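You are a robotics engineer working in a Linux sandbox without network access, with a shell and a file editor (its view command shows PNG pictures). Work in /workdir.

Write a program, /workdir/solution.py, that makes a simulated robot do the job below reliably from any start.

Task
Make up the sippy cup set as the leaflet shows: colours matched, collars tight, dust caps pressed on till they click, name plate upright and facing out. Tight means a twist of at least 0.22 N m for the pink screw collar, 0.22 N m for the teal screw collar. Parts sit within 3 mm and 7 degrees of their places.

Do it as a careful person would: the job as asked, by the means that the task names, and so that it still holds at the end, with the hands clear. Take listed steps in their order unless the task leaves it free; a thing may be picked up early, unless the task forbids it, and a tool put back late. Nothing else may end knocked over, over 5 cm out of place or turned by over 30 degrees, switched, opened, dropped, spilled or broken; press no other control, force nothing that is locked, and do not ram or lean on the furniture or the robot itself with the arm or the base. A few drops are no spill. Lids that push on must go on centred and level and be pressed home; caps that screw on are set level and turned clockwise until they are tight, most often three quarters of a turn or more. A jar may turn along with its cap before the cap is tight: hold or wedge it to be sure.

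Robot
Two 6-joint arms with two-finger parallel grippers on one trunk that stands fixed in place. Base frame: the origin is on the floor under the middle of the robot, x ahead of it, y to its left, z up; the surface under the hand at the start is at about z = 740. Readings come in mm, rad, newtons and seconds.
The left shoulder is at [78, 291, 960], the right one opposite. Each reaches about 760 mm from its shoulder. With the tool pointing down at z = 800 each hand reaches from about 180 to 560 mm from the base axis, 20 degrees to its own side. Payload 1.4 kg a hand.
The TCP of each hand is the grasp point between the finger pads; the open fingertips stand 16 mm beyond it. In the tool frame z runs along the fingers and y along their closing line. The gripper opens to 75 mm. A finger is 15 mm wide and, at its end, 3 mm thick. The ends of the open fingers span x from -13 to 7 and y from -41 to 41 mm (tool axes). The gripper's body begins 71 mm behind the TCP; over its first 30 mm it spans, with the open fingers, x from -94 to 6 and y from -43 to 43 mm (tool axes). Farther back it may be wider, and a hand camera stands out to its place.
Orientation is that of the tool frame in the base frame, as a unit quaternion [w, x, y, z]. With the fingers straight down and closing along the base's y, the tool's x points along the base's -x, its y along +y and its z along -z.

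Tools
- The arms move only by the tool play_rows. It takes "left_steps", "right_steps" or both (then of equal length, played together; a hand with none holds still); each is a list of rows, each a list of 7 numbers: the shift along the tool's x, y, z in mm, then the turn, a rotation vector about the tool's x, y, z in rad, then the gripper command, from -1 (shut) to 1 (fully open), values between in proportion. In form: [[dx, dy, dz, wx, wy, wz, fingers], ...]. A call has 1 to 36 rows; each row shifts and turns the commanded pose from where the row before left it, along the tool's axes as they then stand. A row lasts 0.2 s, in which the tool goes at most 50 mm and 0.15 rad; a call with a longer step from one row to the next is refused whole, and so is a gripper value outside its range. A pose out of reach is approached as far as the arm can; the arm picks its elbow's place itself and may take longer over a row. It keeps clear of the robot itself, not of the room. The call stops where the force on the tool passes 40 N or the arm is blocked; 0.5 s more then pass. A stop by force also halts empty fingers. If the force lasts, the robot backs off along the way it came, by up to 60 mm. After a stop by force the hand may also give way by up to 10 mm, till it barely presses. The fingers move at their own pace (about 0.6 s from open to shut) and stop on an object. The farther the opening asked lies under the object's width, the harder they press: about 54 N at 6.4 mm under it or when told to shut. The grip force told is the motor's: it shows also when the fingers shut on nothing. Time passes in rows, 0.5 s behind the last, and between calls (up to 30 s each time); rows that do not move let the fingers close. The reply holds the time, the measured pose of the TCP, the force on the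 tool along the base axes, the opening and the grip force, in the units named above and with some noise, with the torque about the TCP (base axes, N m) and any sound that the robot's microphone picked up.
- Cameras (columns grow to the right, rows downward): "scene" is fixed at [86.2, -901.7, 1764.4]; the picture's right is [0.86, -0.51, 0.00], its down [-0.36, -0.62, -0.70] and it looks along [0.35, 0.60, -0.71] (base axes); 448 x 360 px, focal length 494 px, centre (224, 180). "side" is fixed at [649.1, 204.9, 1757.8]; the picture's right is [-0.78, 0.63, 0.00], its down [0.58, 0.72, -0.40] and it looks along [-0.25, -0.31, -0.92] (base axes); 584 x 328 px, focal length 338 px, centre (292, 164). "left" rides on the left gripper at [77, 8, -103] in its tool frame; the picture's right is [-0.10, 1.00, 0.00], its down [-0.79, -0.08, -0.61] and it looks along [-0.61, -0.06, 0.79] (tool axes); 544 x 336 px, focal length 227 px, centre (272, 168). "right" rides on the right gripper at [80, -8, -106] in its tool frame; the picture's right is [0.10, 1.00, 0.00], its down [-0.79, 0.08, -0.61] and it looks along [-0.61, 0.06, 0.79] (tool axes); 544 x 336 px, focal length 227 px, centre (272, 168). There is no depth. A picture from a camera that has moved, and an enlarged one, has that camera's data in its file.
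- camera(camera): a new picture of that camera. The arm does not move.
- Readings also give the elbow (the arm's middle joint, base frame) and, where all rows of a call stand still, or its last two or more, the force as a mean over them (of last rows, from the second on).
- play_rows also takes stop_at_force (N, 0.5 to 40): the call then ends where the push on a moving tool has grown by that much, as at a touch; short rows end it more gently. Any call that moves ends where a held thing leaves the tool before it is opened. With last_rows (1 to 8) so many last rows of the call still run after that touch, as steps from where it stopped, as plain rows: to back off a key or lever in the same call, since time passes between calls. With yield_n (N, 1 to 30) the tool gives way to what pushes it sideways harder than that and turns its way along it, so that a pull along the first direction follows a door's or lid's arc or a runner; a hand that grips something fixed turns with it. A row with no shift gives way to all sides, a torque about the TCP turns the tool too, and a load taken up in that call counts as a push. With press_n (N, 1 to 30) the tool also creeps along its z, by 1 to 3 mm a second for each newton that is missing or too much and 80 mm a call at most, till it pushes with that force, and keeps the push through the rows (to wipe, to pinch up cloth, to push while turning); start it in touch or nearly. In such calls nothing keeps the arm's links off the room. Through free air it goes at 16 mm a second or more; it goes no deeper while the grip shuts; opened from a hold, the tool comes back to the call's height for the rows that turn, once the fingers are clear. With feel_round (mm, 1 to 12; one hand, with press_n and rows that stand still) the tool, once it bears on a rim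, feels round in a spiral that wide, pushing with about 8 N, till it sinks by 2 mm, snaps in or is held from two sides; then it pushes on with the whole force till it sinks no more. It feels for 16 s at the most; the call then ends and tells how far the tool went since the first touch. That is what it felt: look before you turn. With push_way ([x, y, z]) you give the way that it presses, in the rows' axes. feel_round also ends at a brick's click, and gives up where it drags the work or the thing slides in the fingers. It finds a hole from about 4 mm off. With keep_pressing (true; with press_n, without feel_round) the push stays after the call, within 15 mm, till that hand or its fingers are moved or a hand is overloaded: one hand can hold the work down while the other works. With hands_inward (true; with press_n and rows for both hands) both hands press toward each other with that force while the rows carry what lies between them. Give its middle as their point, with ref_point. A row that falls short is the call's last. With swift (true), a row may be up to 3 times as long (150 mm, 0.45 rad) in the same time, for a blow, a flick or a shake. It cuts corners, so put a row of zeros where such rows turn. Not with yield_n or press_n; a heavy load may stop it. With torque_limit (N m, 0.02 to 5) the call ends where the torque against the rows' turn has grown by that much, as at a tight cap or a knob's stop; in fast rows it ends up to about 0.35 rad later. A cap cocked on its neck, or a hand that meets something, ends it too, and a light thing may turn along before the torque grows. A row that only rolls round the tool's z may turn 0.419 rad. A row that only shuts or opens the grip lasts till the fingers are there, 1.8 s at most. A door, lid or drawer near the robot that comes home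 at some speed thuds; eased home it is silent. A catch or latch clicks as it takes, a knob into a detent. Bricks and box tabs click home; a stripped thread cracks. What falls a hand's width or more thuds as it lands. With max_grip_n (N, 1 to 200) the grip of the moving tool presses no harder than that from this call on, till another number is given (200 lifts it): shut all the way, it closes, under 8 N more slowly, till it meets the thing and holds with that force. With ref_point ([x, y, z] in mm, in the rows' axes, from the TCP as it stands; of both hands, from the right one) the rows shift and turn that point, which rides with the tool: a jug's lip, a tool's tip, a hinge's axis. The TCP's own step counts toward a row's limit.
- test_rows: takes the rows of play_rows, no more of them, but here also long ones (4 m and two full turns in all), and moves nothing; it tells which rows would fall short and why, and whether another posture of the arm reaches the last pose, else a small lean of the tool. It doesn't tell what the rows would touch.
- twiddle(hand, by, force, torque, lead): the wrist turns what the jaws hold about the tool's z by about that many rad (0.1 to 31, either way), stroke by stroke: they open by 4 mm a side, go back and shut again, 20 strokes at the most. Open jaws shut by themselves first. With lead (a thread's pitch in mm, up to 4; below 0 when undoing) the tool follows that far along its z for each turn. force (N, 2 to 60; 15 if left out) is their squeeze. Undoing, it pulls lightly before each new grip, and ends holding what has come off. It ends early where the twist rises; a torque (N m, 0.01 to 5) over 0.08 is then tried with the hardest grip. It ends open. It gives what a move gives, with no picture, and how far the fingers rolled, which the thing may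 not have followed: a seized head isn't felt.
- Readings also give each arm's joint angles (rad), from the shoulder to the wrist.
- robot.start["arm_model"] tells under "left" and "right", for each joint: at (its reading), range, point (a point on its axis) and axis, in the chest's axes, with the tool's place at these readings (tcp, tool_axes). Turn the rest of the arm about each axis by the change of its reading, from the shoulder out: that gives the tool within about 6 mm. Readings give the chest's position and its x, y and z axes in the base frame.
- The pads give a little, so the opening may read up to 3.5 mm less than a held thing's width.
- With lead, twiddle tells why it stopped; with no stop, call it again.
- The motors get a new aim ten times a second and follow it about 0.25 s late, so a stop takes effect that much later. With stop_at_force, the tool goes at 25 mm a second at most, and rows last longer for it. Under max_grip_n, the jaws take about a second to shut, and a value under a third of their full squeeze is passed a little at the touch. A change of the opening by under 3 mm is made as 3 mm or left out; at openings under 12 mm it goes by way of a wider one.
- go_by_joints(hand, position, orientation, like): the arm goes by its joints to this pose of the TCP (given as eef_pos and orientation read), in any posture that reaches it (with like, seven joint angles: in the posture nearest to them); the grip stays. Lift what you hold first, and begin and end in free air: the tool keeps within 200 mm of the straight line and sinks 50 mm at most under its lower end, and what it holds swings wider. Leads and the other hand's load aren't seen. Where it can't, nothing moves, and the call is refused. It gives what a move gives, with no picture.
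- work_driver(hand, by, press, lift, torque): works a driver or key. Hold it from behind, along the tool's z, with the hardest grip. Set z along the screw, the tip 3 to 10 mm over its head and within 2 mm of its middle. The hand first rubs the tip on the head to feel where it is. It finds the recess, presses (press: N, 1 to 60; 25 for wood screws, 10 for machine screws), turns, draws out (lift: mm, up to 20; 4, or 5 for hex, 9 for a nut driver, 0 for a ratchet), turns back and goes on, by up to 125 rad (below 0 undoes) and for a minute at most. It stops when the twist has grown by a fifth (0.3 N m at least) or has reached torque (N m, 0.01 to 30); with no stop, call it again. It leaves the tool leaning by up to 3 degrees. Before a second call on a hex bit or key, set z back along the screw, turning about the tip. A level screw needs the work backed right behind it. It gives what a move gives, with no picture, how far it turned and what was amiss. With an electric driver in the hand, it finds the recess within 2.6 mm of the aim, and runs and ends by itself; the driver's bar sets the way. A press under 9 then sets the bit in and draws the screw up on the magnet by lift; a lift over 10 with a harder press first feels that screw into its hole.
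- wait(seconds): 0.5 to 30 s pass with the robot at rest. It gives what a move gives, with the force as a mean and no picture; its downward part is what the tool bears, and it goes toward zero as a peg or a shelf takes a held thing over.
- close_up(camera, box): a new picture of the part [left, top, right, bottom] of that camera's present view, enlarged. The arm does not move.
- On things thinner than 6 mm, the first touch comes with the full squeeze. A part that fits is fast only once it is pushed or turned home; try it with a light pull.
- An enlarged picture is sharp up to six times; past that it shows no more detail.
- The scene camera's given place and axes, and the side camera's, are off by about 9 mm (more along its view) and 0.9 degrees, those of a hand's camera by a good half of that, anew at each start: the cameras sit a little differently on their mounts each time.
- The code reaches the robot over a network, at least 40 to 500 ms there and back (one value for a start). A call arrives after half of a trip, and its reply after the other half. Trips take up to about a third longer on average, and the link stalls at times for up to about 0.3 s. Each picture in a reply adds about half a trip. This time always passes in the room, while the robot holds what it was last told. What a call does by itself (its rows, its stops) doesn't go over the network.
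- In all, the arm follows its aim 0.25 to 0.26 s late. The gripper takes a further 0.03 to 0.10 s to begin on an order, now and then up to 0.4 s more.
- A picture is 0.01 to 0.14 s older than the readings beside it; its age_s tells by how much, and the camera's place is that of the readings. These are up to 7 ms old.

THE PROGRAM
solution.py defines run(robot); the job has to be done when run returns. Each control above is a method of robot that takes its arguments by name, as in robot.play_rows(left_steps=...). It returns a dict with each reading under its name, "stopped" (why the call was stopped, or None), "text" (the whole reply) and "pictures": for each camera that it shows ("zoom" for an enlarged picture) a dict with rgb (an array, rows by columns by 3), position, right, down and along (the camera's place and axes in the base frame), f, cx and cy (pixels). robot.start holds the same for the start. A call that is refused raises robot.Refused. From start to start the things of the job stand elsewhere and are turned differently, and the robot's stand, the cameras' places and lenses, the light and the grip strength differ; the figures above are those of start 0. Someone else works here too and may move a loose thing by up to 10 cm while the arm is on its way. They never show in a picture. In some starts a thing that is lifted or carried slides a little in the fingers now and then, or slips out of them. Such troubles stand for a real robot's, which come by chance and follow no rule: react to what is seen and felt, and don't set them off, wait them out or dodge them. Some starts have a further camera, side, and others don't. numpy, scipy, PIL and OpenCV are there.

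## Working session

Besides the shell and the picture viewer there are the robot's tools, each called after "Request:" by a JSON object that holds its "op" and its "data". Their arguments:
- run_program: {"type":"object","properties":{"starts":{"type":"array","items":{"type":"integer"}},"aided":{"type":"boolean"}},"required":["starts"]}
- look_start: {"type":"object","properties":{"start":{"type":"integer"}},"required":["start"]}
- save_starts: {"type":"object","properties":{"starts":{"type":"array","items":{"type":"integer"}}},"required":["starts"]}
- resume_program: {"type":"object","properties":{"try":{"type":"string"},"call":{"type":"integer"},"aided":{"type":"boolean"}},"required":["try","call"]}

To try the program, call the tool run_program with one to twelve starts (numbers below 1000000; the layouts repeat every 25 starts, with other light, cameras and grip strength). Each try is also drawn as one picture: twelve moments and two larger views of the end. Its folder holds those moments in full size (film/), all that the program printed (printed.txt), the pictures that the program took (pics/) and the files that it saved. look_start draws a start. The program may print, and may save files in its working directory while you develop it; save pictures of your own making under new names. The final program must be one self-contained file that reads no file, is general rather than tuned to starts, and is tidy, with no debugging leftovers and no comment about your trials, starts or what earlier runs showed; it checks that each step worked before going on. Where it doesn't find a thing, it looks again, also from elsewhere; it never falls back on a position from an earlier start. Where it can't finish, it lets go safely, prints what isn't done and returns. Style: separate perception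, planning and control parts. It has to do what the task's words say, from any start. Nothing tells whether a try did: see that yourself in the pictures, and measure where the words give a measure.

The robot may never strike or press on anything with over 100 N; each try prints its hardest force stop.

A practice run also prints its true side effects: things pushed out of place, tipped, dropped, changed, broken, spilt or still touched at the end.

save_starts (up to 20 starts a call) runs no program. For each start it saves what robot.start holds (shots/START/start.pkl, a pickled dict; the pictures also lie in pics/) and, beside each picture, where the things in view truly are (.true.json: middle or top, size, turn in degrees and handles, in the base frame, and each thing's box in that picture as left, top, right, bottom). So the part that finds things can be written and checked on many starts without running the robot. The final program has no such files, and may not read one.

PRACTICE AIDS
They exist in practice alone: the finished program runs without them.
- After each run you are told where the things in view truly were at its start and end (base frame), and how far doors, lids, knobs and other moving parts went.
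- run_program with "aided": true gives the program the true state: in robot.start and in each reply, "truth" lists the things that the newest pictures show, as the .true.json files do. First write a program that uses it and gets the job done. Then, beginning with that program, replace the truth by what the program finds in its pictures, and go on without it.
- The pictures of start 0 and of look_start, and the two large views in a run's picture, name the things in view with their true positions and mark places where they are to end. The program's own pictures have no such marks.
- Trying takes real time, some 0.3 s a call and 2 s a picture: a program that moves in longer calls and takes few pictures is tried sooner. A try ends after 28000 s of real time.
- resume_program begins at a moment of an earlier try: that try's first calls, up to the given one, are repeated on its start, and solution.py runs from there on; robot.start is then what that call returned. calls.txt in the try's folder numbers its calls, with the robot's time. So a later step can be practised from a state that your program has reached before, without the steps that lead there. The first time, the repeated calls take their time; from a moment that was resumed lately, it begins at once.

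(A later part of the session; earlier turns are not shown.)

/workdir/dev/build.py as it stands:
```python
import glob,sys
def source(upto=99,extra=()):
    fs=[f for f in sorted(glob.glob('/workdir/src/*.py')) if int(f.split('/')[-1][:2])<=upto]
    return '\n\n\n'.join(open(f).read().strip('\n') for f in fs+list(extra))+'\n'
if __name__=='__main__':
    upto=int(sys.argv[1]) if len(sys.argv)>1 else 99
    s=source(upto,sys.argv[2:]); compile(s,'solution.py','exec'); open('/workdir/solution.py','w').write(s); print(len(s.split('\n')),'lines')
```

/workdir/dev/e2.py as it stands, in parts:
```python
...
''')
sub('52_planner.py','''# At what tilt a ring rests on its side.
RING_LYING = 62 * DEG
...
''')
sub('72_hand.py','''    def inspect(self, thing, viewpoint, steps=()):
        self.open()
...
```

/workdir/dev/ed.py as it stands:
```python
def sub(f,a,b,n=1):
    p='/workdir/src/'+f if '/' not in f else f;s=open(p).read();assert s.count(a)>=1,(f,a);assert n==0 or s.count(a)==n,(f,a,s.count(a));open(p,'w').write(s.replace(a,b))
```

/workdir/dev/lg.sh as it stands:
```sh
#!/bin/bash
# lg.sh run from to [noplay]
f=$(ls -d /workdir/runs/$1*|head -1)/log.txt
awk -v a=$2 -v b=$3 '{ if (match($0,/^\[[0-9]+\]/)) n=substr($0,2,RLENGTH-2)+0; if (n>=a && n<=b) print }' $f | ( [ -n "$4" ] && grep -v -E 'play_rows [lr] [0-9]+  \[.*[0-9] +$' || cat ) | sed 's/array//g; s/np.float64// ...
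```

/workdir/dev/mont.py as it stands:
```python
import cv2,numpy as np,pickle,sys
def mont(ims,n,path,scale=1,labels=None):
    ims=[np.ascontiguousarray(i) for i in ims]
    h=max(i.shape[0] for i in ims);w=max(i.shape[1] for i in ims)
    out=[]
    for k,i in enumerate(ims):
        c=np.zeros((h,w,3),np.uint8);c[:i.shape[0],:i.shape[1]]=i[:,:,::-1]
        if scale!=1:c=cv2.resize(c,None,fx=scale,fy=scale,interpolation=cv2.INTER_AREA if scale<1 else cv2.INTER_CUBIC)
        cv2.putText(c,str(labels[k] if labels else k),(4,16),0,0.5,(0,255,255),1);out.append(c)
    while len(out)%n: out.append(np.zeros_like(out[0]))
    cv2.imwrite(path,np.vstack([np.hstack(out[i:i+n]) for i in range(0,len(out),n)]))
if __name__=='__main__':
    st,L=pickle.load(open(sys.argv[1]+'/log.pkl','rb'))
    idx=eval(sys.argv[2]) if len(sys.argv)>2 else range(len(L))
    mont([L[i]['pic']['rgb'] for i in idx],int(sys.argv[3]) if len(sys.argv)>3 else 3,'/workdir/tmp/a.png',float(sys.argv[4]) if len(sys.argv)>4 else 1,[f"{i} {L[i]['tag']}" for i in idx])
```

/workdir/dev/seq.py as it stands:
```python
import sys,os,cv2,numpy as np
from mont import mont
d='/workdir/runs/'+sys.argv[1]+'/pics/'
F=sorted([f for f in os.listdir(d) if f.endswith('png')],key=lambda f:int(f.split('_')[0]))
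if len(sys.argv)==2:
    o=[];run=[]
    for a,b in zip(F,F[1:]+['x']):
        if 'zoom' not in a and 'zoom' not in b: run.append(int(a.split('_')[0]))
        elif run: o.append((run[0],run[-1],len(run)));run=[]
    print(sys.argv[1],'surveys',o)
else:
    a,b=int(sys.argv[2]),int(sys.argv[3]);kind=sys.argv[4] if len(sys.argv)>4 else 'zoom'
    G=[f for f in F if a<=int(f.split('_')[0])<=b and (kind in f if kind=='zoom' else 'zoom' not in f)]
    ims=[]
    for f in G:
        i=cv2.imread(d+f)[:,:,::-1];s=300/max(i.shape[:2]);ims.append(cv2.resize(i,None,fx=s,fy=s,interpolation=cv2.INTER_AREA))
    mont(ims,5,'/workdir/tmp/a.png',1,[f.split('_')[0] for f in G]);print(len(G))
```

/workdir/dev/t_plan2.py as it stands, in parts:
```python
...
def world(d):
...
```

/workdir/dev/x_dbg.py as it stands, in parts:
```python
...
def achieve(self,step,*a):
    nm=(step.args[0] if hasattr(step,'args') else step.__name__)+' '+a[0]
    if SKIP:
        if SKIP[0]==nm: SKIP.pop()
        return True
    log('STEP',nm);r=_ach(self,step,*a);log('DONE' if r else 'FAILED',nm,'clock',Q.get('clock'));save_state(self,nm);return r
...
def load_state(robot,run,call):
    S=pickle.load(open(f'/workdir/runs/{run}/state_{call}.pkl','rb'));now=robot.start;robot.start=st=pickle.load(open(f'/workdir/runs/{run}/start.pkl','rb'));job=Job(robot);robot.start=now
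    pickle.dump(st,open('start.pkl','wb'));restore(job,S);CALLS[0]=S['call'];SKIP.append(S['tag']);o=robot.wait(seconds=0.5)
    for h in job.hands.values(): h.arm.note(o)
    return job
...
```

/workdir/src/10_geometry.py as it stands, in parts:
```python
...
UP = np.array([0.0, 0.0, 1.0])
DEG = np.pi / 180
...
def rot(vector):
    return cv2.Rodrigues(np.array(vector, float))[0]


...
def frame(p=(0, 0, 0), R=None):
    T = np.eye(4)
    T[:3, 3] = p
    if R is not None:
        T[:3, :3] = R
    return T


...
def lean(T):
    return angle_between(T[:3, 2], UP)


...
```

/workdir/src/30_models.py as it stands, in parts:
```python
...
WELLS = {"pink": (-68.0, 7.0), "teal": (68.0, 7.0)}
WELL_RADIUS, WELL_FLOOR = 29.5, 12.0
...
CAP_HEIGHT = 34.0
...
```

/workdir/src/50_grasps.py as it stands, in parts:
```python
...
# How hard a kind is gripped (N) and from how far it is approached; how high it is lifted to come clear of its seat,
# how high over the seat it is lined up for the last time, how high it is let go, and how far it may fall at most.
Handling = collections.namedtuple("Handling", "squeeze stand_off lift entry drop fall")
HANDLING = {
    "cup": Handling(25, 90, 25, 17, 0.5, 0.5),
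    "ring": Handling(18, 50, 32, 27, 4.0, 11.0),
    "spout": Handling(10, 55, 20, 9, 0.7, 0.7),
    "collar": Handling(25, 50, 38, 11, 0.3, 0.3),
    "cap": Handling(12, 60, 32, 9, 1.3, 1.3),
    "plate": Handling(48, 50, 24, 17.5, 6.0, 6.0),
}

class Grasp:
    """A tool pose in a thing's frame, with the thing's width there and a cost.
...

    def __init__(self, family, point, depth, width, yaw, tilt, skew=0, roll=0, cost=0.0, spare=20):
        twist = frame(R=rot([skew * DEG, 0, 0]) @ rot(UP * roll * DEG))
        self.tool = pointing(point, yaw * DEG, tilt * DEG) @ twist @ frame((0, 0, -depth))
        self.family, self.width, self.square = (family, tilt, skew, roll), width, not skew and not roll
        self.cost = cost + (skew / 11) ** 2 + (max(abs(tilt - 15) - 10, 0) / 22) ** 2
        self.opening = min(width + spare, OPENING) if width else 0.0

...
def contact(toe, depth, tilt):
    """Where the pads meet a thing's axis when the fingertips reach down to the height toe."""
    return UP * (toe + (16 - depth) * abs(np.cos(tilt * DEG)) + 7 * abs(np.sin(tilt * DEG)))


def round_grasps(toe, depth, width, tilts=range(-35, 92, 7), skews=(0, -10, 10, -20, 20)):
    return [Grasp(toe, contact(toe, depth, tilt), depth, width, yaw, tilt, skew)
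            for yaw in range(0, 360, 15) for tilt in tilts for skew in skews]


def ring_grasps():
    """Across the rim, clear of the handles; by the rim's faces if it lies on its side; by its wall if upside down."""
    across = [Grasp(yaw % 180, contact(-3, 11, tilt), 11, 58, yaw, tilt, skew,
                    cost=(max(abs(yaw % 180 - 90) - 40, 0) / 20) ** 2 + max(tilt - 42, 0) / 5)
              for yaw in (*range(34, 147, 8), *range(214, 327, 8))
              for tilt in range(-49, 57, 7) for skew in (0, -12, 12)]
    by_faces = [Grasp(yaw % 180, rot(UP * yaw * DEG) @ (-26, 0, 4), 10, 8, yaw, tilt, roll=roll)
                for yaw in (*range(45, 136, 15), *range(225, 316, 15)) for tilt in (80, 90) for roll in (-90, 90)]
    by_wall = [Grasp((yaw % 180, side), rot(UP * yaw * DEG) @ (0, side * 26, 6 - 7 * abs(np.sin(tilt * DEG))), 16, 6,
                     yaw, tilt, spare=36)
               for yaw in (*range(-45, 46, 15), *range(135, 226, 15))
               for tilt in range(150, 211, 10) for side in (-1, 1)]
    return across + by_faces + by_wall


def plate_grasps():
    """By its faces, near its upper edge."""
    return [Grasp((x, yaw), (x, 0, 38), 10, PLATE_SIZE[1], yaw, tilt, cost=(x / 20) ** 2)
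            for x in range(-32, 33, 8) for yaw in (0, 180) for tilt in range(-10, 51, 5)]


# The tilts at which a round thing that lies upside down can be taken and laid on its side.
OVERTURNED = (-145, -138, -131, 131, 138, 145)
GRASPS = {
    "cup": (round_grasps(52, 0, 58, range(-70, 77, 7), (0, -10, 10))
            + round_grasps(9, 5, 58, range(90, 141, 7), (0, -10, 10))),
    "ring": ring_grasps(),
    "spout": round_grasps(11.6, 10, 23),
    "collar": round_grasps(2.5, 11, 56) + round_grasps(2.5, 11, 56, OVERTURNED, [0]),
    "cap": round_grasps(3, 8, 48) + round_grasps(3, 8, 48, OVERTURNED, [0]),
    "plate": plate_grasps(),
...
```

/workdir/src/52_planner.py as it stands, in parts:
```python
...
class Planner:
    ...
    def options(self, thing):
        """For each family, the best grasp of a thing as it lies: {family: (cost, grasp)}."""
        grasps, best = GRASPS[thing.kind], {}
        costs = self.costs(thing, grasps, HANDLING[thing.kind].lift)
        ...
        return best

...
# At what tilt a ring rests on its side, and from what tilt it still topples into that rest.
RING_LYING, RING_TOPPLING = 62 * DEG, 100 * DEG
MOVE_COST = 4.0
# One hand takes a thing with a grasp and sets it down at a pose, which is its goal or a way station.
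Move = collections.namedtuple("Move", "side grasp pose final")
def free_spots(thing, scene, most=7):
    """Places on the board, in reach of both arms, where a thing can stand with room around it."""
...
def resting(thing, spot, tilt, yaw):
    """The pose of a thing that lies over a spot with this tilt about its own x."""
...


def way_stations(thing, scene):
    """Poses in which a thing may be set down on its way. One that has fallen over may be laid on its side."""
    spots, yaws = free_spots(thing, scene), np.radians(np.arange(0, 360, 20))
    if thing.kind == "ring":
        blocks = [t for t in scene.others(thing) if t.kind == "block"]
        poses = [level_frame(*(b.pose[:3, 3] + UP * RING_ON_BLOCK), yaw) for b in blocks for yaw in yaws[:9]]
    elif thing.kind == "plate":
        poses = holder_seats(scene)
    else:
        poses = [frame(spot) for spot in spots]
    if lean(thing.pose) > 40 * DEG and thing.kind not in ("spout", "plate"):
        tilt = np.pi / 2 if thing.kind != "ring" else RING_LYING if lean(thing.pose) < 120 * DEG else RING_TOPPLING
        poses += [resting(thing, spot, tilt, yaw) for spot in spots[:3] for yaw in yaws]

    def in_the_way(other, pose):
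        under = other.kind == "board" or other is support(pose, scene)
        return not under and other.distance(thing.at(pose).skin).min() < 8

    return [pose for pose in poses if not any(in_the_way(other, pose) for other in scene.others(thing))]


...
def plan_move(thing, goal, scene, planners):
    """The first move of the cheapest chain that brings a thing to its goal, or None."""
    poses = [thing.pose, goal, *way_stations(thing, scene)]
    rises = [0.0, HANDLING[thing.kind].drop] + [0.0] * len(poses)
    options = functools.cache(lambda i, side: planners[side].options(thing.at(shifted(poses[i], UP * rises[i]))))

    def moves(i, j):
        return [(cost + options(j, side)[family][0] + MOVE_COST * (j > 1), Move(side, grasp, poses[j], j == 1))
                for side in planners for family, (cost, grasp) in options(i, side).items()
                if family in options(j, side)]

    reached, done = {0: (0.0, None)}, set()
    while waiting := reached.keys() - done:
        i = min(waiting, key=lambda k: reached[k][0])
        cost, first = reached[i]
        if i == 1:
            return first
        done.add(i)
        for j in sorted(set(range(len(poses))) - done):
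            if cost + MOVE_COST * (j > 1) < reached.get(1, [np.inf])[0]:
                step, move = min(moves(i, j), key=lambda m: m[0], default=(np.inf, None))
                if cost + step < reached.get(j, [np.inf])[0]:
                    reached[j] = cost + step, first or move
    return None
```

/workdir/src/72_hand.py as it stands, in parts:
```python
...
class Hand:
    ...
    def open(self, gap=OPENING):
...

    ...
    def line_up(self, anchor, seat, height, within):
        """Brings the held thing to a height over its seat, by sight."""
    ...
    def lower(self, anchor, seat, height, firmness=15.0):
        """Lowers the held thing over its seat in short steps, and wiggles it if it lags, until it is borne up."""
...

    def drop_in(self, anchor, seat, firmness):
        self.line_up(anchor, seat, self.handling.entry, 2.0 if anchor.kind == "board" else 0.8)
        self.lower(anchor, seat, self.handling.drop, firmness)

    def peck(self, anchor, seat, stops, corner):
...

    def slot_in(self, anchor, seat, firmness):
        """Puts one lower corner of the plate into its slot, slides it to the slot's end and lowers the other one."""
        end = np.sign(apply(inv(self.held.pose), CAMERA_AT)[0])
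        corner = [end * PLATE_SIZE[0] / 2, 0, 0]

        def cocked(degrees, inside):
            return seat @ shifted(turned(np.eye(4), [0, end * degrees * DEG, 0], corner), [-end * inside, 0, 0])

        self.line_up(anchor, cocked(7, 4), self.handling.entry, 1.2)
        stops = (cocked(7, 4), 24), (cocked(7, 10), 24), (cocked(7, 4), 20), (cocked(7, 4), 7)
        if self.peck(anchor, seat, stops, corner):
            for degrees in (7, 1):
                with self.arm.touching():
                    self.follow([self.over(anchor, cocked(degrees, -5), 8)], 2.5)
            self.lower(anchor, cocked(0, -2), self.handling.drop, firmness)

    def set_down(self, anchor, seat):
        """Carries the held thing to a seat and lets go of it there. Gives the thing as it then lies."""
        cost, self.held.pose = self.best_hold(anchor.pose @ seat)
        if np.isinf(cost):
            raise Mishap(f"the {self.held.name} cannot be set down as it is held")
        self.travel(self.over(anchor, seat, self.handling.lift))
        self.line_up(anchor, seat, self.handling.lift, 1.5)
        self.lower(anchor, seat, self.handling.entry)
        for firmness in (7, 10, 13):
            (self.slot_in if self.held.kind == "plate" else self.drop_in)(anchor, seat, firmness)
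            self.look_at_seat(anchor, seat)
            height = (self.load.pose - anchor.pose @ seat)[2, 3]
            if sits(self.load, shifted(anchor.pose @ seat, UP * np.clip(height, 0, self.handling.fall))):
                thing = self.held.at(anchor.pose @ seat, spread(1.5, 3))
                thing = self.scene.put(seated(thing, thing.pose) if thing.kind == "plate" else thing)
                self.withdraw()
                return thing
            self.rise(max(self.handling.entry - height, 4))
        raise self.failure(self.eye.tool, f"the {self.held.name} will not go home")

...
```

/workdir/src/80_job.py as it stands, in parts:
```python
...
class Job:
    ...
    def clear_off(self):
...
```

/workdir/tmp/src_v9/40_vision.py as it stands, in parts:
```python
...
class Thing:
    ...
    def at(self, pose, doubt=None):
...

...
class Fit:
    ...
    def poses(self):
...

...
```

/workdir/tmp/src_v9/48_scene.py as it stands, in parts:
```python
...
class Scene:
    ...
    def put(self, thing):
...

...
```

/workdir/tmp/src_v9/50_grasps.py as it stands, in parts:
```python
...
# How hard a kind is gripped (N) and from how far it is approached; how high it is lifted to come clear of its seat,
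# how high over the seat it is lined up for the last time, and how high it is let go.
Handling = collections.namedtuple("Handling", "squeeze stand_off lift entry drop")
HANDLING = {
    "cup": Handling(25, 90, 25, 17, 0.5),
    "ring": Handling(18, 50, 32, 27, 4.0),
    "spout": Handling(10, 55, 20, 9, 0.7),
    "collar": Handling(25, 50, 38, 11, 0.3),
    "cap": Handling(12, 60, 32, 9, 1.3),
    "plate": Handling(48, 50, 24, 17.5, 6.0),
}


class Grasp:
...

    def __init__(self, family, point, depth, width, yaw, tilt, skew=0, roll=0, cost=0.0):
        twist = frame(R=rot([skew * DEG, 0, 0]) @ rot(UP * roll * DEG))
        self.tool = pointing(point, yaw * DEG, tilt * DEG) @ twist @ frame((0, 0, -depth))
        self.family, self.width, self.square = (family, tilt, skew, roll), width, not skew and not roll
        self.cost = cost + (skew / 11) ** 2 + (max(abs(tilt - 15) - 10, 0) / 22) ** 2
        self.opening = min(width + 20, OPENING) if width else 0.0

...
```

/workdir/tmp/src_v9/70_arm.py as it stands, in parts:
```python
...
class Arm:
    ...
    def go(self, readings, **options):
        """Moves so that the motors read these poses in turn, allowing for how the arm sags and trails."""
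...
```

```bash
cd /workdir && cat > dev/e3.py <<'E'
from ed import sub
import re
s=open('/workdir/src/50_grasps.py').read()
a=s.index('    by_wall = [');b=s.index('def plate_grasps')
s=s[:a]+'''    by_wall = [Grasp((yaw % 180, side), contact(2, 16, tilt) + rot(UP * yaw * DEG) @ (0, side * 26, 0), 16, 6,
                     yaw, tilt, spare=36)
               for yaw in (*range(-45, 46, 15), *range(135, 226, 15))
               for tilt in range(-30, 31, 10) for side in (-1, 1)]
    return across + by_faces + overturned(by_wall, 8)


'''+s[b:]
s=s.replace('''def ring_grasps():''','''def overturned(grasps, height):
    """The same grasps for a thing of this height that stands on its head."""
    for grasp in grasps:
        grasp.tool, grasp.family = frame(UP * height, rot([np.pi, 0, 0])) @ grasp.tool, (*grasp.family, "overturned")
    return grasps


def ring_grasps():''')
s=s.replace('''# The tilts at which a round thing that lies upside down can be taken and laid on its side.
OVERTURNED = (-145, -138, -131, 131, 138, 145)
''','')
s=s.replace('round_grasps(2.5, 11, 56, OVERTURNED, [0])','overturned(round_grasps(5, 11, 56, range(-49, 57, 7), [0]), 21)')
s=s.replace('round_grasps(3, 8, 48, OVERTURNED, [0])','overturned(round_grasps(10, 8, 48, range(-49, 57, 7), [0]), CAP_HEIGHT)')
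open('/workdir/src/50_grasps.py','w').write(s)
sub('52_planner.py','''RING_LYING, RING_TOPPLING = 62 * DEG, 100 * DEG
''','''RING_LYING, RING_TOPPLING = 62 * DEG, 100 * DEG
UPSIDE_DOWN = 140 * DEG
''')
sub('52_planner.py','RING_LYING if lean(thing.pose) < 120 * DEG else RING_TOPPLING','RING_LYING if lean(thing.pose) < UPSIDE_DOWN else RING_TOPPLING')
sub('52_planner.py','''    """The first move of the cheapest chain that brings a thing to its goal, or None."""''','''    """The first move of the cheapest chain that brings a thing to its goal, or None.

    A thing that is upside down is just laid on its side, as it may not stay the way that it is put.
    """''')
sub('52_planner.py','''    def moves(i, j):
        return [(cost + options(j, side)[family][0] + MOVE_COST * (j > 1), Move(side, grasp, poses[j], j == 1))
                for side in planners for family, (cost, grasp) in options(i, side).items()
                if family in options(j, side)]

''','''    def cheapest(i, ends):
        moves = [(cost + options(j, side)[family][0] + MOVE_COST * (j > 1), Move(side, grasp, poses[j], j == 1))
                 for j in ends for side in planners for family, (cost, grasp) in options(i, side).items()
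                 if family in options(j, side)]
        return min(moves, key=lambda move: move[0], default=(np.inf, None))

    if lean(thing.pose) > UPSIDE_DOWN:
        return cheapest(0, range(2, len(poses)))[1]
''')
sub('52_planner.py','''step, move = min(moves(i, j), key=lambda m: m[0], default=(np.inf, None))''','''step, move = cheapest(i, [j])''')
E
dev/py e3.py; python3 dev/build.py 99 dev/x_dbg.py dev/x_7.py; awk 'length>120' src/*.py
```

```text
2736 lines
```

Request:
{"op": "resume_program", "data": {"try": "030_start183", "call": 168}}

```text
start 183: the program ran to its end; ended at 573 s after 151 calls; force stops 0; side effects: none; picture: runs/033_start183/film.png
truly, at the start (base frame, mm): bamboo gift stand middle [478.0, -361.0, 762.0], turned 91.0 degrees; pink sippy cup middle [404.0, -154.0, 804.0], turned -88.0 degrees; pink handle ring middle [277.0, 231.0, 770.0], turned 122.0 degrees; drinking spout middle [417.0, 155.0, 767.0], turned -7.0 degrees; teal sippy cup middle [443.0, -75.0, 804.0], turned -90.0 degrees; teal handle ring middle [323.0, -11.0, 779.0], turned -90.0 degrees; drinking spout middle [484.0, 241.0, 758.0], turned -33.0 degrees; name plate middle [315.0, -435.0, 772.0], turned -90.0 degrees; pink screw collar middle [499.0, -178.0, 759.0], turned 149.0 degrees; pink dust cap middle [421.0, 15.0, 766.0], turned -79.0 degrees; teal screw collar middle [323.0, -220.0, 759.0], turned 90.0 degrees; teal dust cap middle [328.0, -334.0, 766.0], turned 132.0 degrees; wooden block middle [323.0, -11.0, 776.0], turned -90.0 degrees; wooden block middle [323.0, 137.0, 776.0], turned -90.0 degrees; black kit board middle [385.0, -165.0, 751.0], turned -90.0 degrees
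truly, at the end (base frame, mm): bamboo gift stand middle [478.0, -361.0, 762.0], turned 91.0 degrees; pink sippy cup middle [472.0, -429.0, 816.0], turned -131.0 degrees; pink handle ring middle [472.0, -429.0, 829.0], turned -86.0 degrees; drinking spout middle [417.0, 155.0, 767.0], turned -7.0 degrees; teal sippy cup middle [469.0, -293.0, 816.0], turned -129.0 degrees; teal handle ring middle [469.0, -294.0, 829.0], turned -88.0 degrees; drinking spout middle [484.0, 241.0, 758.0], turned -33.0 degrees; name plate middle [315.0, -435.0, 772.0], turned -90.0 degrees; pink screw collar middle [499.0, -178.0, 759.0], turned 149.0 degrees; pink dust cap middle [421.0, 15.0, 766.0], turned -79.0 degrees; teal screw collar middle [323.0, -220.0, 759.0], turned 90.0 degrees; teal dust cap middle [328.0, -334.0, 766.0], turned 132.0 degrees; wooden block middle [323.0, 137.0, 776.0], turned -90.0 degrees; black kit board middle [385.0, -165.0, 751.0], turned -90.0 degrees; towel basket middle [585.0, 440.0, 775.0], turned -90.0 degrees; dishtowel middle [612.0, 427.0, 765.0], its own corners [[615.0, 556.0, 745.0], [543.0, 418.0, 747.0], [672.0, 312.0, 745.0], [675.0, 440.0, 761.0]], 22% lying open
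True
```

```bash
cd /workdir && W=190 dev/lg.sh 033_start183 190 450 noplay | grep -v "> travel\|> line_up" | cut -c1-170 | head -42; ls runs/030_start197/state_*; cat > dev/x_7.py <<'E'
def main(robot):
    job=load_state(robot,'030_start197',270);SKIP.clear();job.scene.stale=True
    print(job.achieve(functools.partial(job.place,'ring'),'pink',3));job.clear_off()
E
python3 dev/build.py 99 dev/x_dbg.py dev/x_7.py
```

```text
[195] find pink ring [255.7 330.6 748.6] 179 was [265.3 227.7 789.4]
[196] > approach 'left' 'pink ring' 30 1 -20 0 0 'overturned' [255.7 330.6 748.6] 179
[200] look l dtool [-2.1 0.8 -2.8] | pink ring 0.52 [-0.3 -0.1 0.3 -0.5 1 0.7] [255.4 330.5 748.9]
[205] look l dtool [-0.4 0.5 0.4] | pink ring 0.52 [-0.1 -0 0.2 0.1 0.4 -0 ] [255.3 330.5 749 ]
[208] l 3 {'max_grip_n': 18} [241.2 330.9 761.7] F [-0.5 -1.3 0.1] M [0.01 -0.02 0.02] gap 6.1 16.6 
[211] look l dtool [0.4 -0.3 0.8] | held 0.54 [-4.4 0.8 -0.3 3.4 1.5 -10.7]
[211] > set_down 'board' [379.2 -135.9 778.5]
[215] look l dtool [-2.8 -3.8 2.9] | held 0.56 [0.8 -0.1 0.7 -1.3 1.4 1.7]
[220] look l dtool [1.6 -0.3 -0.9] | held 0.57 [0.1 -0 -0.1 0 0.3 0.1]
[220] > lower 27  'miss' [-1  0.8 -3.7 -0.3 0.2 -0.3]
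[225] look l dtool [-1.5 0.5 0.6] | held 0.57 [0 -0 0 0.1 0.1 0.1]
[225] > lower 4.0 7 'miss' [0.9 -1.3 -24.1 -0.2 0  0 ]
[235] look l dtool [0.5 -0.1 -0.1] | held 0.52 [0.2 0 -0.1 0.1 0.2 0.2]
[235] sits pink ring True [0.4 0.5 0 0.1 -0.2 0.2]
[235] > withdraw left
[239] MISHAPno strayed pink cap
[239] look l FAIL dtool [-0.8 -0.1 0.3] | pink ring 0.09 [0 0 0 0 0 0.] [379.2 -135.9 778.5]
[239] > survey 
[266] find pink ring [419.2 -31 775 ] 71 was [379.2 -135.9 778.5]
[266] > approach 'right' 'pink ring' 58 35 -12 0 [419.2 -31  775 ] 71
[269] look r dtool [2.4 0.3 -0.2] | pink ring 0.51 [-2.1 2.5 2.1 6.6 1.2 7.2] [417.1 -28.6 777.1]
[273] look r dtool [0.9 -2 -0.6] | pink ring 0.51 [0 -0.1 -0 0.1 0 -0 ] [417.1 -28.7 777.1]
[275] r 3 {'max_grip_n': 18} [433.4 -29.6 787.4] F [0 0.1 -0.1] M [0.01 0.01 0.01] gap 57.2 15.1 
[278] look r dtool [0 -0.1 -0.5] | held 0.5 [0 0.2 0.1 0.4 -0 0.3]
[278] > set_down 'pink cup' [462.8 -434.1 847.5]
[281] look r dtool [0.2 1 -0.3] | pink cup 0.54 [-0.6 -0.4 0.2 0 0 -0 ] [462.4 -435 761.2] | stand 0.61 [0.1 -0.5 0.1] | held 0.5 [0 0 0.1 0 -0 -0.2]
[284] look r dtool [0.4 -0.1 -0.4] | pink cup 0.55 [-0.8 -0.4 0.2 0 0 0 ] [462.3 -434.8 761.2] | stand 0.63 [-0 0.2 0.1] | held 0.5 [-0 -0 -0 -0 0 -0.1]
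[284] > lower 27  'miss' [0.1 0.8 -5  0.3 0  0 ]
[289] look r dtool [-0.3 -0.9 0.7] | pink cup 0.53 [-0.8 -0.4 0.1 0 0 -0 ] [462.4 -434.8 761.2] | stand 0.65 [-0 0 0.1] | held 0.5 [-0 0 0 0 -0 0.1]
[298] look r dtool [0.3 0.5 -0.1] | pink cup 0.54 [-0.8 -0.5 0.1 0 0 0.1] [462.3 -434.9 761.1] | stand 0.66 [-0.1 -0.1 -0 ] | held 0.5 [0 0 -0 -0 0 0.1]
[301] look r dtool [-0.2 -0.1 -0.4] | pink cup 0.6 [-0.9 -0.5 0.1 0 0 -0.1] [462.3 -435 761.2] | stand 0.65 [0.2 -0.1 0 ] | held 0.5 [0 -0 -0 -0 0 -0.1]
[301] > lower 4.0 7 'miss' [0.6 0.4 -22.4 -0.4 -0  -0.1]
[314] look r dtool [0.2 0.5 1.3] | pink cup 0.26 [2 -2.1 0.2 0.1 -0 -0 ] [466.5 -437.9 761.2] | stand 0.39 [-0.5 -1.2 1.4] | held 0.4 [0.6 0.2 0.1 -0.1 2 1.3]
[314] sits pink ring True [-0.6 -1 0 0.5 0.7 -2.6]
[314] > withdraw right
[318] look r dtool [1.2 -0.7 0.5] | pink ring 0.4 [-3.8 3.7 0.6 0.2 -0.8 1.1] [462.7 -434.3 848.3] | stand 0.42 [0.8 2.5 -3 ]
[318] sits pink ring True [1 -1.2 0.8 0.2 -0.8 4 ]
[318] DONE ring pink clock 567.5
[318] > withdraw -
[318] > withdraw -
[319] T 350.1340956687927 cpu 70.189503532
runs/030_start197/state_1040.pkl
runs/030_start197/state_1044.pkl
runs/030_start197/state_127.pkl
runs/030_start197/state_169.pkl
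runs/030_start197/state_270.pkl
runs/030_start197/state_426.pkl
runs/030_start197/state_637.pkl
runs/030_start197/state_703.pkl
runs/030_start197/state_76.pkl
runs/030_start197/state_902.pkl
runs/030_start197/state_925.pkl
runs/030_start197/state_971.pkl
2736 lines
```

Request:
{"op": "resume_program", "data": {"try": "030_start197", "call": 270}}

```text
start 197: the program ran to its end; ended at 780 s after 319 calls; force stops 0; side effects: none; picture: runs/034_start197/film.png
truly, at the start (base frame, mm): bamboo gift stand middle [486.0, -365.0, 762.0], turned -90.0 degrees; pink sippy cup middle [470.0, -171.0, 804.0], turned 111.0 degrees; pink handle ring middle [488.0, 197.0, 770.0], turned -29.0 degrees; drinking spout middle [585.0, 67.0, 758.0], turned 140.0 degrees; teal sippy cup middle [532.0, -82.0, 804.0], turned 160.0 degrees; teal handle ring middle [373.0, -11.0, 779.0], turned -90.0 degrees; drinking spout middle [493.0, 89.0, 767.0], turned -90.0 degrees; name plate middle [365.0, -435.0, 772.0], turned -90.0 degrees; pink screw collar middle [369.0, -140.0, 759.0], turned 74.0 degrees; pink dust cap middle [490.0, 26.0, 766.0], turned -169.0 degrees; teal screw collar middle [373.0, -220.0, 759.0], turned 90.0 degrees; teal dust cap middle [373.0, -305.0, 766.0], turned 90.0 degrees; black kit board middle [435.0, -165.0, 751.0], turned -90.0 degrees; wooden block middle [373.0, -11.0, 776.0], turned -90.0 degrees; wooden block middle [373.0, 137.0, 776.0], turned -90.0 degrees; towel basket middle [635.0, 440.0, 775.0], turned -90.0 degrees
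truly, at the end (base frame, mm): bamboo gift stand middle [487.0, -365.0, 762.0], turned -90.0 degrees; pink sippy cup middle [495.0, -297.0, 816.0], turned 85.0 degrees; pink handle ring middle [495.0, -298.0, 829.0], turned -91.0 degrees; drinking spout middle [585.0, 67.0, 758.0], turned 140.0 degrees; teal sippy cup middle [494.0, -434.0, 816.0], turned -176.0 degrees; teal handle ring middle [495.0, -433.0, 829.0], turned -70.0 degrees; drinking spout middle [493.0, 89.0, 767.0], turned -90.0 degrees; name plate middle [365.0, -435.0, 772.0], turned -90.0 degrees; pink screw collar middle [369.0, -140.0, 759.0], turned 74.0 degrees; pink dust cap middle [490.0, 26.0, 766.0], turned -169.0 degrees; teal screw collar middle [373.0, -220.0, 759.0], turned 90.0 degrees; teal dust cap middle [373.0, -305.0, 766.0], turned 90.0 degrees; wooden block middle [373.0, 137.0, 776.0], turned -90.0 degrees; black kit board middle [435.0, -165.0, 751.0], turned -90.0 degrees
Taking stock: the pink ring will not go home.
True
```

```bash
cd /workdir && W=190 dev/lg.sh 034_start197 290 650 noplay | grep -v "> travel\|> line_up\|look r dtool" | cut -c1-170 | head -50; W=190 dev/lg.sh 033_start183 235 243 | cut -c1-170; dev/py seq.py 033_start183;  ls runs/033_start183/pics | grep "left.png" | tr '\n' ' '
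```

```text
[297] find pink ring [497.6 -284.9 866.4] 38 was None
[297] sits pink ring False [5 -2.6 18.9 14.3 35.6 2 ]
[297] > approach 'right' 'pink ring' 122 42 12 0 [497.6 -284.9 866.4] 38
[306] r 3 {'max_grip_n': 18} [504.3 -300.4 875.1] F [-0.7 -0.3 0.2] M [0.02 0.0 0.01] gap 57.6 14.5 
[311] > set_down 'pink cup' [492.8 -282.9 847.6]
[322] > lower 27  'miss' [0.3 -0.6 -3.6 0.2 -0.3 0.1]
[332] > lower 4.0 7 'miss' [-0.5 0.1 -23.3 -0.1 -0  0.2]
[345] sits pink ring False [3.4 1.2 0 0.8 -0.4 -0.1]
[374] > lower 4.0 10 'miss' [0.1 0.5 -22.5 0.1 -0.2 -0 ]
[387] sits pink ring False [3.3 1.9 0 1 -0.4 0.7]
[414] > lower 4.0 13 'miss' [0  -0.2 -22.3 -0.1 -0.1 0.2]
[427] sits pink ring False [6.3 2.7 0 0.7 -2.5 3.5]
[428] ! set_down the pink ring will not go home
[428] MISHAP the pink ring will not go home
[428] > withdraw -
[429] > set_down 'block 2' [372.5 3.9 798 ]
[433] > lower 27  'miss' [0.9 -0.6 -5  -0.1 -0.4 0.2]
[459] > lower 4.0 7 'miss' [0.2 -0.8 -23.1 -0.1 -0.1 0.1]
[471] sits pink ring True [0.9 2.6 0 1.9 -0 -0 ]
[471] > withdraw right
[475] > withdraw -
[475] > survey 
[501] > approach 'right' 'pink ring' 58 14 0 0 [373.8 7.1 801.2] 7
[513] r 3 {'max_grip_n': 18} [379.4 -8.4 814.7] F [1.1 1.2 1.4] M [0.0 0.0 -0.04] gap 57.1 14.6 
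[516] > set_down 'pink cup' [493.7 -282.7 847.5]
[525] > lower 27  'miss' [0.1 -1  -4.6 0.2 0  0.3]
[538] > lower 4.0 7 'miss' [-0.6 0.3 -22.8 -0.1 0.2 0.1]
[546] sits pink ring False [0.5 -0.4 6.5 10.6 15 1.3]
[571] > lower 4.0 10 'miss' [0  -0.5 -22.6 -0.1 -0.3 -0 ]
[584] sits pink ring True [1.6 -0.2 0 -0.6 -1.8 -2.1]
[584] > withdraw right
[588] sits pink ring True [0.9 -1 -0.2 -0.2 -1.4 -0.9]
[588] DONE ring pink clock 774.2
[588] > withdraw -
[588] > withdraw -
[589] T 558.9165554046631 cpu 72.665427386
[235] look l dtool [0.5 -0.1 -0.1] | held 0.52 [0.2 0 -0.1 0.1 0.2 0.2]
[235] sits pink ring True [0.4 0.5 0 0.1 -0.2 0.2]
[235] > withdraw left
[236] l 2 [406.1 -118.4 799.3] F [0.3 1 1.8] M [0.01 0.1 0.03] gap 41.8 0.2 
[237] l 5 [408 -70.8 812.3] F [2 -1.6 -3.6] M [-0.04 -0.03 0.04] gap 41.8 0.2 
[239] MISHAPno strayed pink cap
[239] look l FAIL dtool [-0.8 -0.1 0.3] | pink ring 0.09 [0 0 0 0 0 0.] [379.2 -135.9 778.5]
[239] > survey 
[239] > travel 'left' [292.7 243.7 983 ]
[240] l 36 [370.3 195 924.7] F [4.3 -0.3 -0.2] M [-0.04 -0.06 -0.05] gap 41.8 0.1 
[241] l 6 [305.3 248.6 978.2] F [3.5 0 1.6] M [-0.03 -0.05 -0.04] gap 41.8 0.0 
[242] l 2 [305.5 249 978.4] F [1.2 -1.9 -0.1] M [-0.03 -0.04 -0.04] gap 74.9 0.0 
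[243] > travel 'left' [291.8 431.2 984.1]
033_start183 surveys [(201, 227, 12), (279, 304, 12)]
201_left.png 204_left.png 206_left.png 208_left.png 210_left.png 213_left.png 232_left.png 237_left.png 244_left.png 249_left.png 254_left.png 259_left.png 270_left.png 274_left.png 279_left.png 282_left.png 284_left.png 286_left.png 288_left.png 290_left.png 
```

```bash
cd /workdir && dev/py -c "
from mont import *
F=['270_left','274_left','279_left']
import glob
I=[cv2.imread('/workdir/runs/033_start183/pics/%s.png'%f)[:,:,::-1] for f in F]
G=sorted(glob.glob('/workdir/runs/034_start197/dbg/*.jpg'));G=[g for g in G if int(g[-8:-4]) in (332,345,374,387,427,546)]
for g in G:
    i=cv2.imread(g)[:,:,::-1];s=min(544/i.shape[1],440/i.shape[0]);I.append(cv2.resize(i,None,fx=s,fy=s));F.append('')
mont(I,3,'/workdir/tmp/a.png',1,F)"; W=190 dev/lg.sh 034_start197 330 347 | cut -c1-170
```

```text
[330] r 2 [493.9 -299 881.9] F [-3.1 1 0 ] M [-0.04 0.0 -0.01] gap 57.5 14.8 
[332] look r dtool [-0 0.2 0 ] | pink cup 0.45 [0.3 0 -0.1 -0 -0 0 ] [492.9 -283.2 761.2] | stand 0.52 [-0 0 0.] | held 0.43 [0.1 0 -0.1 0.1 0.1 0.1]
[332] > lower 4.0 7 'miss' [-0.5 0.1 -23.3 -0.1 -0  0.2]
[333] r 3 [493.8 -299.1 879.5] F [-0.7 0.1 0.9] M [-0.06 0.02 0.02] gap 57.5 15.3 
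[334] r 3 [493.6 -299 876.7] F [-0.1 0.3 2.8] M [-0.01 0.06 -0.06] gap 57.5 14.4 
[335] r 3 [494.1 -299 872.8] F [-0.1 0.4 2.1] M [0.0 0.11 -0.07] gap 57.5 14.9 
[336] r 3 [492.4 -298.9 870 ] F [-3.1 0.1 0.3] M [-0.04 0.02 0.0] gap 57.5 14.4 
[337] r 3 [492.7 -299.5 867.9] F [-0.3 -0.1 1.6] M [-0.03 0.02 0.02] gap 57.5 14.6 
[338] r 3 [493.3 -300.1 864.6] F [-0.9 0.4 1.3] M [-0.03 0.04 -0.01] gap 57.5 15.0 
[339] r 3 [494.3 -298.2 863.6] F [-3.4 -0.6 3.2] M [0.05 0.05 0.01] gap 57.5 14.8 
[340] r 3 [497.6 -296.9 862.8] F [-4.6 0.6 7.9] M [0.11 0.17 -0.02] gap 57.6 14.1 
[341] r 2 [499 -294.8 863 ] F [-5.7 0.4 6.7] M [0.24 0.16 0.05] gap 57.5 14.6 
[342] r 3 [498.3 -296.3 862.8] F [1 0.8 7.7] M [0.22 0.1 0.06] gap 57.5 14.3 
[343] r 5 [497.3 -297.3 861.6] F [-4 1.4 10.9] M [0.3 0.08 -0.01] gap 57.6 14.4 
[345] look r dtool [1 0.4 2.1] | pink cup 0.3 [2.6 1.7 0.3 -0.1 -0.1 0 ] [494.9 -281.6 761.7] | stand 0.35 [0.1 -0.1 0.4] | held 0.39 [0.1 0.1 0.2 -0.1 0.8 -0.2]
[345] sits pink ring False [3.4 1.2 0 0.8 -0.4 -0.1]
[346] r 4 [497.8 -296.7 878.7] F [-0.3 0.3 -4 ] M [0.0 -0.02 -0.02] gap 57.5 14.7 
[346] > line_up 27 0.8
```

View /workdir/tmp/a.png

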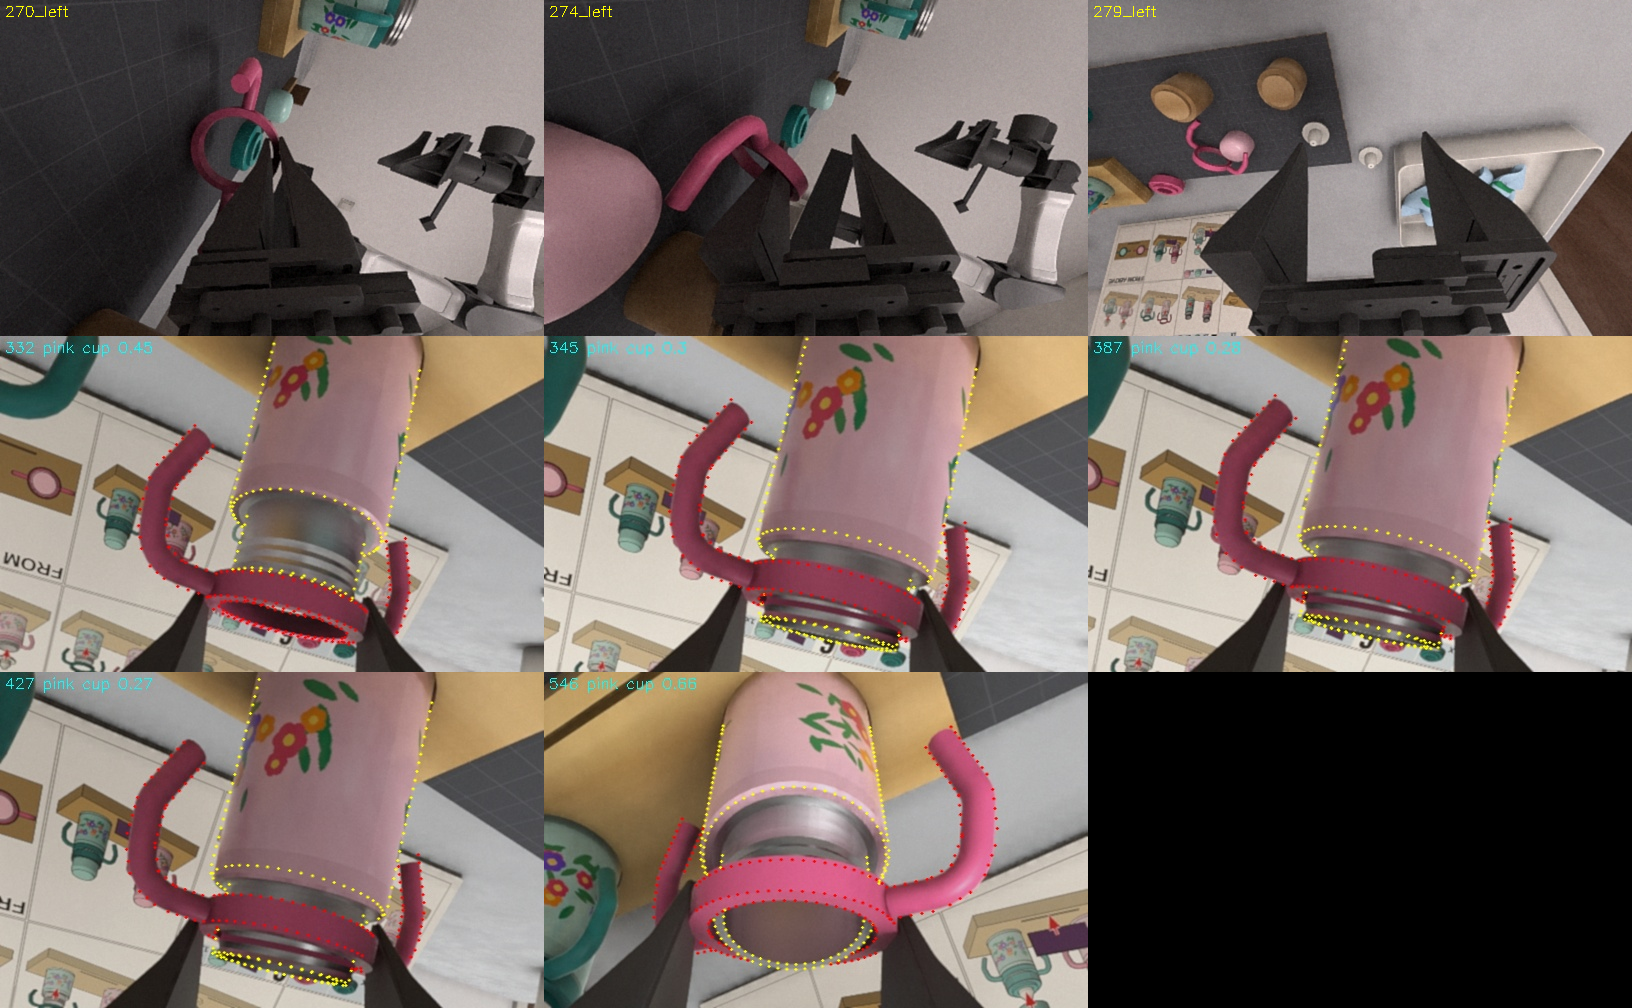

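```bash
cd /workdir && cat > dev/e4.py <<'E'
from ed import sub
sub('50_grasps.py','''# how high over the seat it is lined up for the last time, how high it is let go, and how far it may fall at most.
Handling = collections.namedtuple("Handling", "squeeze stand_off lift entry drop fall")
HANDLING = {
    "cup": Handling(25, 90, 25, 17, 0.5, 0.5),
    "ring": Handling(18, 50, 32, 27, 4.0, 11.0),
    "spout": Handling(10, 55, 20, 9, 0.7, 0.7),
    "collar": Handling(25, 50, 38, 11, 0.3, 0.3),
    "cap": Handling(12, 60, 32, 9, 1.3, 1.3),
    "plate": Handling(48, 50, 24, 17.5, 6.0, 6.0),
}''','''# how high over the seat it is lined up for the last time, and how high it is let go.
Handling = collections.namedtuple("Handling", "squeeze stand_off lift entry drop")
HANDLING = {
    "cup": Handling(25, 90, 25, 17, 0.5),
    "ring": Handling(18, 50, 32, 27, 4.0),
    "spout": Handling(10, 55, 20, 9, 0.7),
    "collar": Handling(25, 50, 38, 11, 0.3),
    "cap": Handling(12, 60, 32, 9, 1.3),
    "plate": Handling(48, 50, 24, 17.5, 6.0),
}
# A ring that is round a cup's neck slides home, so it is let go before the fingers meet the cup's shoulder.
RING_SLIDE = 9.0''')
sub('72_hand.py','''    def drop_in(self, anchor, seat, firmness):
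        self.line_up(anchor, seat, self.handling.entry, 2.0 if anchor.kind == "board" else 0.8)
        self.lower(anchor, seat, self.handling.drop, firmness)
''','''    def drop_in(self, anchor, seat, drop, firmness):
        self.line_up(anchor, seat, self.handling.entry, 2.0 if anchor.kind == "board" else 0.8)
        self.lower(anchor, seat, drop, firmness)
''')
sub('72_hand.py','def slot_in(self, anchor, seat, firmness):','def slot_in(self, anchor, seat, drop, firmness):')
sub('72_hand.py','cocked(0, -2), self.handling.drop, firmness)','cocked(0, -2), drop, firmness)')
sub('72_hand.py','''        for firmness in (7, 10, 13):
            (self.slot_in if self.held.kind == "plate" else self.drop_in)(anchor, seat, firmness)
''','''        drop = RING_SLIDE if (self.held.kind, anchor.kind) == ("ring", "cup") else self.handling.drop
        for firmness in (7, 10, 13):
            (self.slot_in if self.held.kind == "plate" else self.drop_in)(anchor, seat, drop, firmness)
''')
sub('72_hand.py','np.clip(height, 0, self.handling.fall)','np.clip(height, 0, drop)')
E
dev/py e4.py; cat > dev/t_u8.py <<'E'
from t_plan2 import *
n,sc,PL=world('/workdir/runs/030_start183');S=sc.things['stand'].pose
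def goal(nm): return S@frame((*WELLS[nm[:4]],WELL_FLOOR+{'cup':0,'ring':86.5}[sc.things[nm].kind]))
for o in ['teal cup','pink cup','teal ring']: sc.things[o].pose=goal(o)
t=sc.things['pink ring'];t.pose=resting(t,np.r_[255,331,740.],np.pi,64*DEG)
def wall(spare,yaws=range(-70,71,10)):
    return overturned([Grasp((yaw % 180, side), contact(2,16,tilt)+rot(UP * yaw * DEG) @ (0, side * 26,0), 16, 6,yaw, tilt, spare=spare) for yaw in (*yaws,*[y+180 for y in yaws]) for tilt in range(-40, 51, 10) for side in (-1, 1)],8)
def handle():
    return overturned([Grasp(('h',yaw % 180,side,h), (side*52.5,0,h), 10, 8,yaw, tilt,skew) for yaw in range(0,360,15) for tilt in range(-60, 71, 10) for side in (-1, 1) for h in (24,) for skew in (0,)],8)
spots=free_spots(t,sc)
for nm,g in(('wall',wall(20)),('handle',handle())):
  GRASPS['ring']=g;O=PL['left'].options(t);print(nm,'pick',len(O))
  for tilt in(62,70,80,90,100):
    R=[]
    for spot in spots[:2]:
        for yaw in range(0,360,20):
            P=PL['left'].options(t.at(resting(t,spot,tilt*DEG,yaw*DEG)));R+=[(round(float(P[f][0]-P[f][1].cost+O[f][0]-O[f][1].cost),1),f[:2],yaw) for f in P if f in O]
    print('  ',tilt,len(R),sorted(R)[:5],flush=True)
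E
dev/py t_u8.py
```

```text
wall pick 68
   62 0 []
   70 0 []
   80 0 []
   90 3 [(10.3, ((30, 1), -20), 340), (10.7, ((40, 1), -20), 340), (17.6, ((30, -1), 30), 340)]
   100 103 [(2.4, ((30, 1), -20), 340), (2.7, ((30, 1), -20), 0), (2.9, ((30, 1), -20), 340), (3.3, ((70, 1), -20), 340), (3.4, ((40, 1), -20), 340)]
handle pick 111
   62 0 []
   70 0 []
   80 0 []
   90 48 [(1.2, (('h', 60, 1, 24), -40), 340), (1.3, (('h', 45, 1, 24), -40), 320), (1.3, (('h', 45, 1, 24), -40), 340), (1.3, (('h', 60, 1, 24), -40), 340), (1.4, (('h', 60, 1, 24), -40), 0)]
   100 198 [(1.4, (('h', 45, 1, 24), -30), 340), (1.4, (('h', 60, 1, 24), -40), 340), (1.5, (('h', 45, 1, 24), -40), 340), (1.5, (('h', 45, 1, 24), -40), 340), (1.5, (('h', 45, 1, 24), -30), 340)]
```

```bash
cd /workdir && cp src/50_grasps.py tmp/50_wall.py && cat > dev/e5.py <<'E'
from ed import sub
s=open('/workdir/src/50_grasps.py').read()
a=s.index('    by_wall = [');b=s.index('def plate_grasps')
s=s[:a]+'''    by_handle = [Grasp((yaw % 180, x * np.sign(179 - yaw)), (x, 0, 24), 10, 8, yaw, tilt, cost=(abs(yaw % 180 - 90) < 40))
                 for yaw in (*range(30, 151, 15), *range(210, 331, 15)) for tilt in range(-40, 41, 10)
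                 for x in (-52.5, 52.5)]
    return across + by_faces + overturned(by_handle, 8)


'''+s[b:]
s=s.replace(', cost=0.0, spare=20)',', cost=0.0)').replace('width + spare','width + 20').replace('by its wall if upside down','by a handle if upside down')
open('/workdir/src/50_grasps.py','w').write(s)
sub('52_planner.py','62 * DEG, 100 * DEG','62 * DEG, 95 * DEG')
E
dev/py e5.py; sed -i "s/'030_start197',270/'030_start183',168/" dev/x_7.py; python3 dev/build.py 99 dev/x_dbg.py dev/x_7.py
```

```text
2738 lines
```

Request:
{"op": "resume_program", "data": {"try": "030_start183", "call": 168}}

```text
start 183: the program ran to its end; ended at 590 s after 158 calls; force stops 0; side effects: none; picture: runs/035_start183/film.png
truly, at the start (base frame, mm): bamboo gift stand middle [478.0, -361.0, 762.0], turned 91.0 degrees; pink sippy cup middle [404.0, -154.0, 804.0], turned -88.0 degrees; pink handle ring middle [277.0, 231.0, 770.0], turned 122.0 degrees; drinking spout middle [417.0, 155.0, 767.0], turned -7.0 degrees; teal sippy cup middle [443.0, -75.0, 804.0], turned -90.0 degrees; teal handle ring middle [323.0, -11.0, 779.0], turned -90.0 degrees; drinking spout middle [484.0, 241.0, 758.0], turned -33.0 degrees; name plate middle [315.0, -435.0, 772.0], turned -90.0 degrees; pink screw collar middle [499.0, -178.0, 759.0], turned 149.0 degrees; pink dust cap middle [421.0, 15.0, 766.0], turned -79.0 degrees; teal screw collar middle [323.0, -220.0, 759.0], turned 90.0 degrees; teal dust cap middle [328.0, -334.0, 766.0], turned 132.0 degrees; wooden block middle [323.0, -11.0, 776.0], turned -90.0 degrees; wooden block middle [323.0, 137.0, 776.0], turned -90.0 degrees; black kit board middle [385.0, -165.0, 751.0], turned -90.0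 degrees
truly, at the end (base frame, mm): bamboo gift stand middle [478.0, -361.0, 762.0], turned 91.0 degrees; pink sippy cup middle [472.0, -429.0, 816.0], turned -133.0 degrees; pink handle ring middle [472.0, -429.0, 829.0], turned 91.0 degrees; drinking spout middle [417.0, 155.0, 767.0], turned -7.0 degrees; teal sippy cup middle [468.0, -293.0, 816.0], turned -129.0 degrees; teal handle ring middle [469.0, -294.0, 829.0], turned -88.0 degrees; drinking spout middle [484.0, 241.0, 758.0], turned -33.0 degrees; name plate middle [315.0, -435.0, 772.0], turned -90.0 degrees; pink screw collar middle [499.0, -178.0, 759.0], turned 149.0 degrees; pink dust cap middle [421.0, 15.0, 766.0], turned -79.0 degrees; teal screw collar middle [323.0, -220.0, 759.0], turned 90.0 degrees; teal dust cap middle [328.0, -334.0, 766.0], turned 132.0 degrees; wooden block middle [323.0, 137.0, 776.0], turned -90.0 degrees; black kit board middle [385.0, -165.0, 751.0], turned -90.0 degrees; towel basket middle [585.0, 440.0, 775.0], turned -90.0 degrees
True
```

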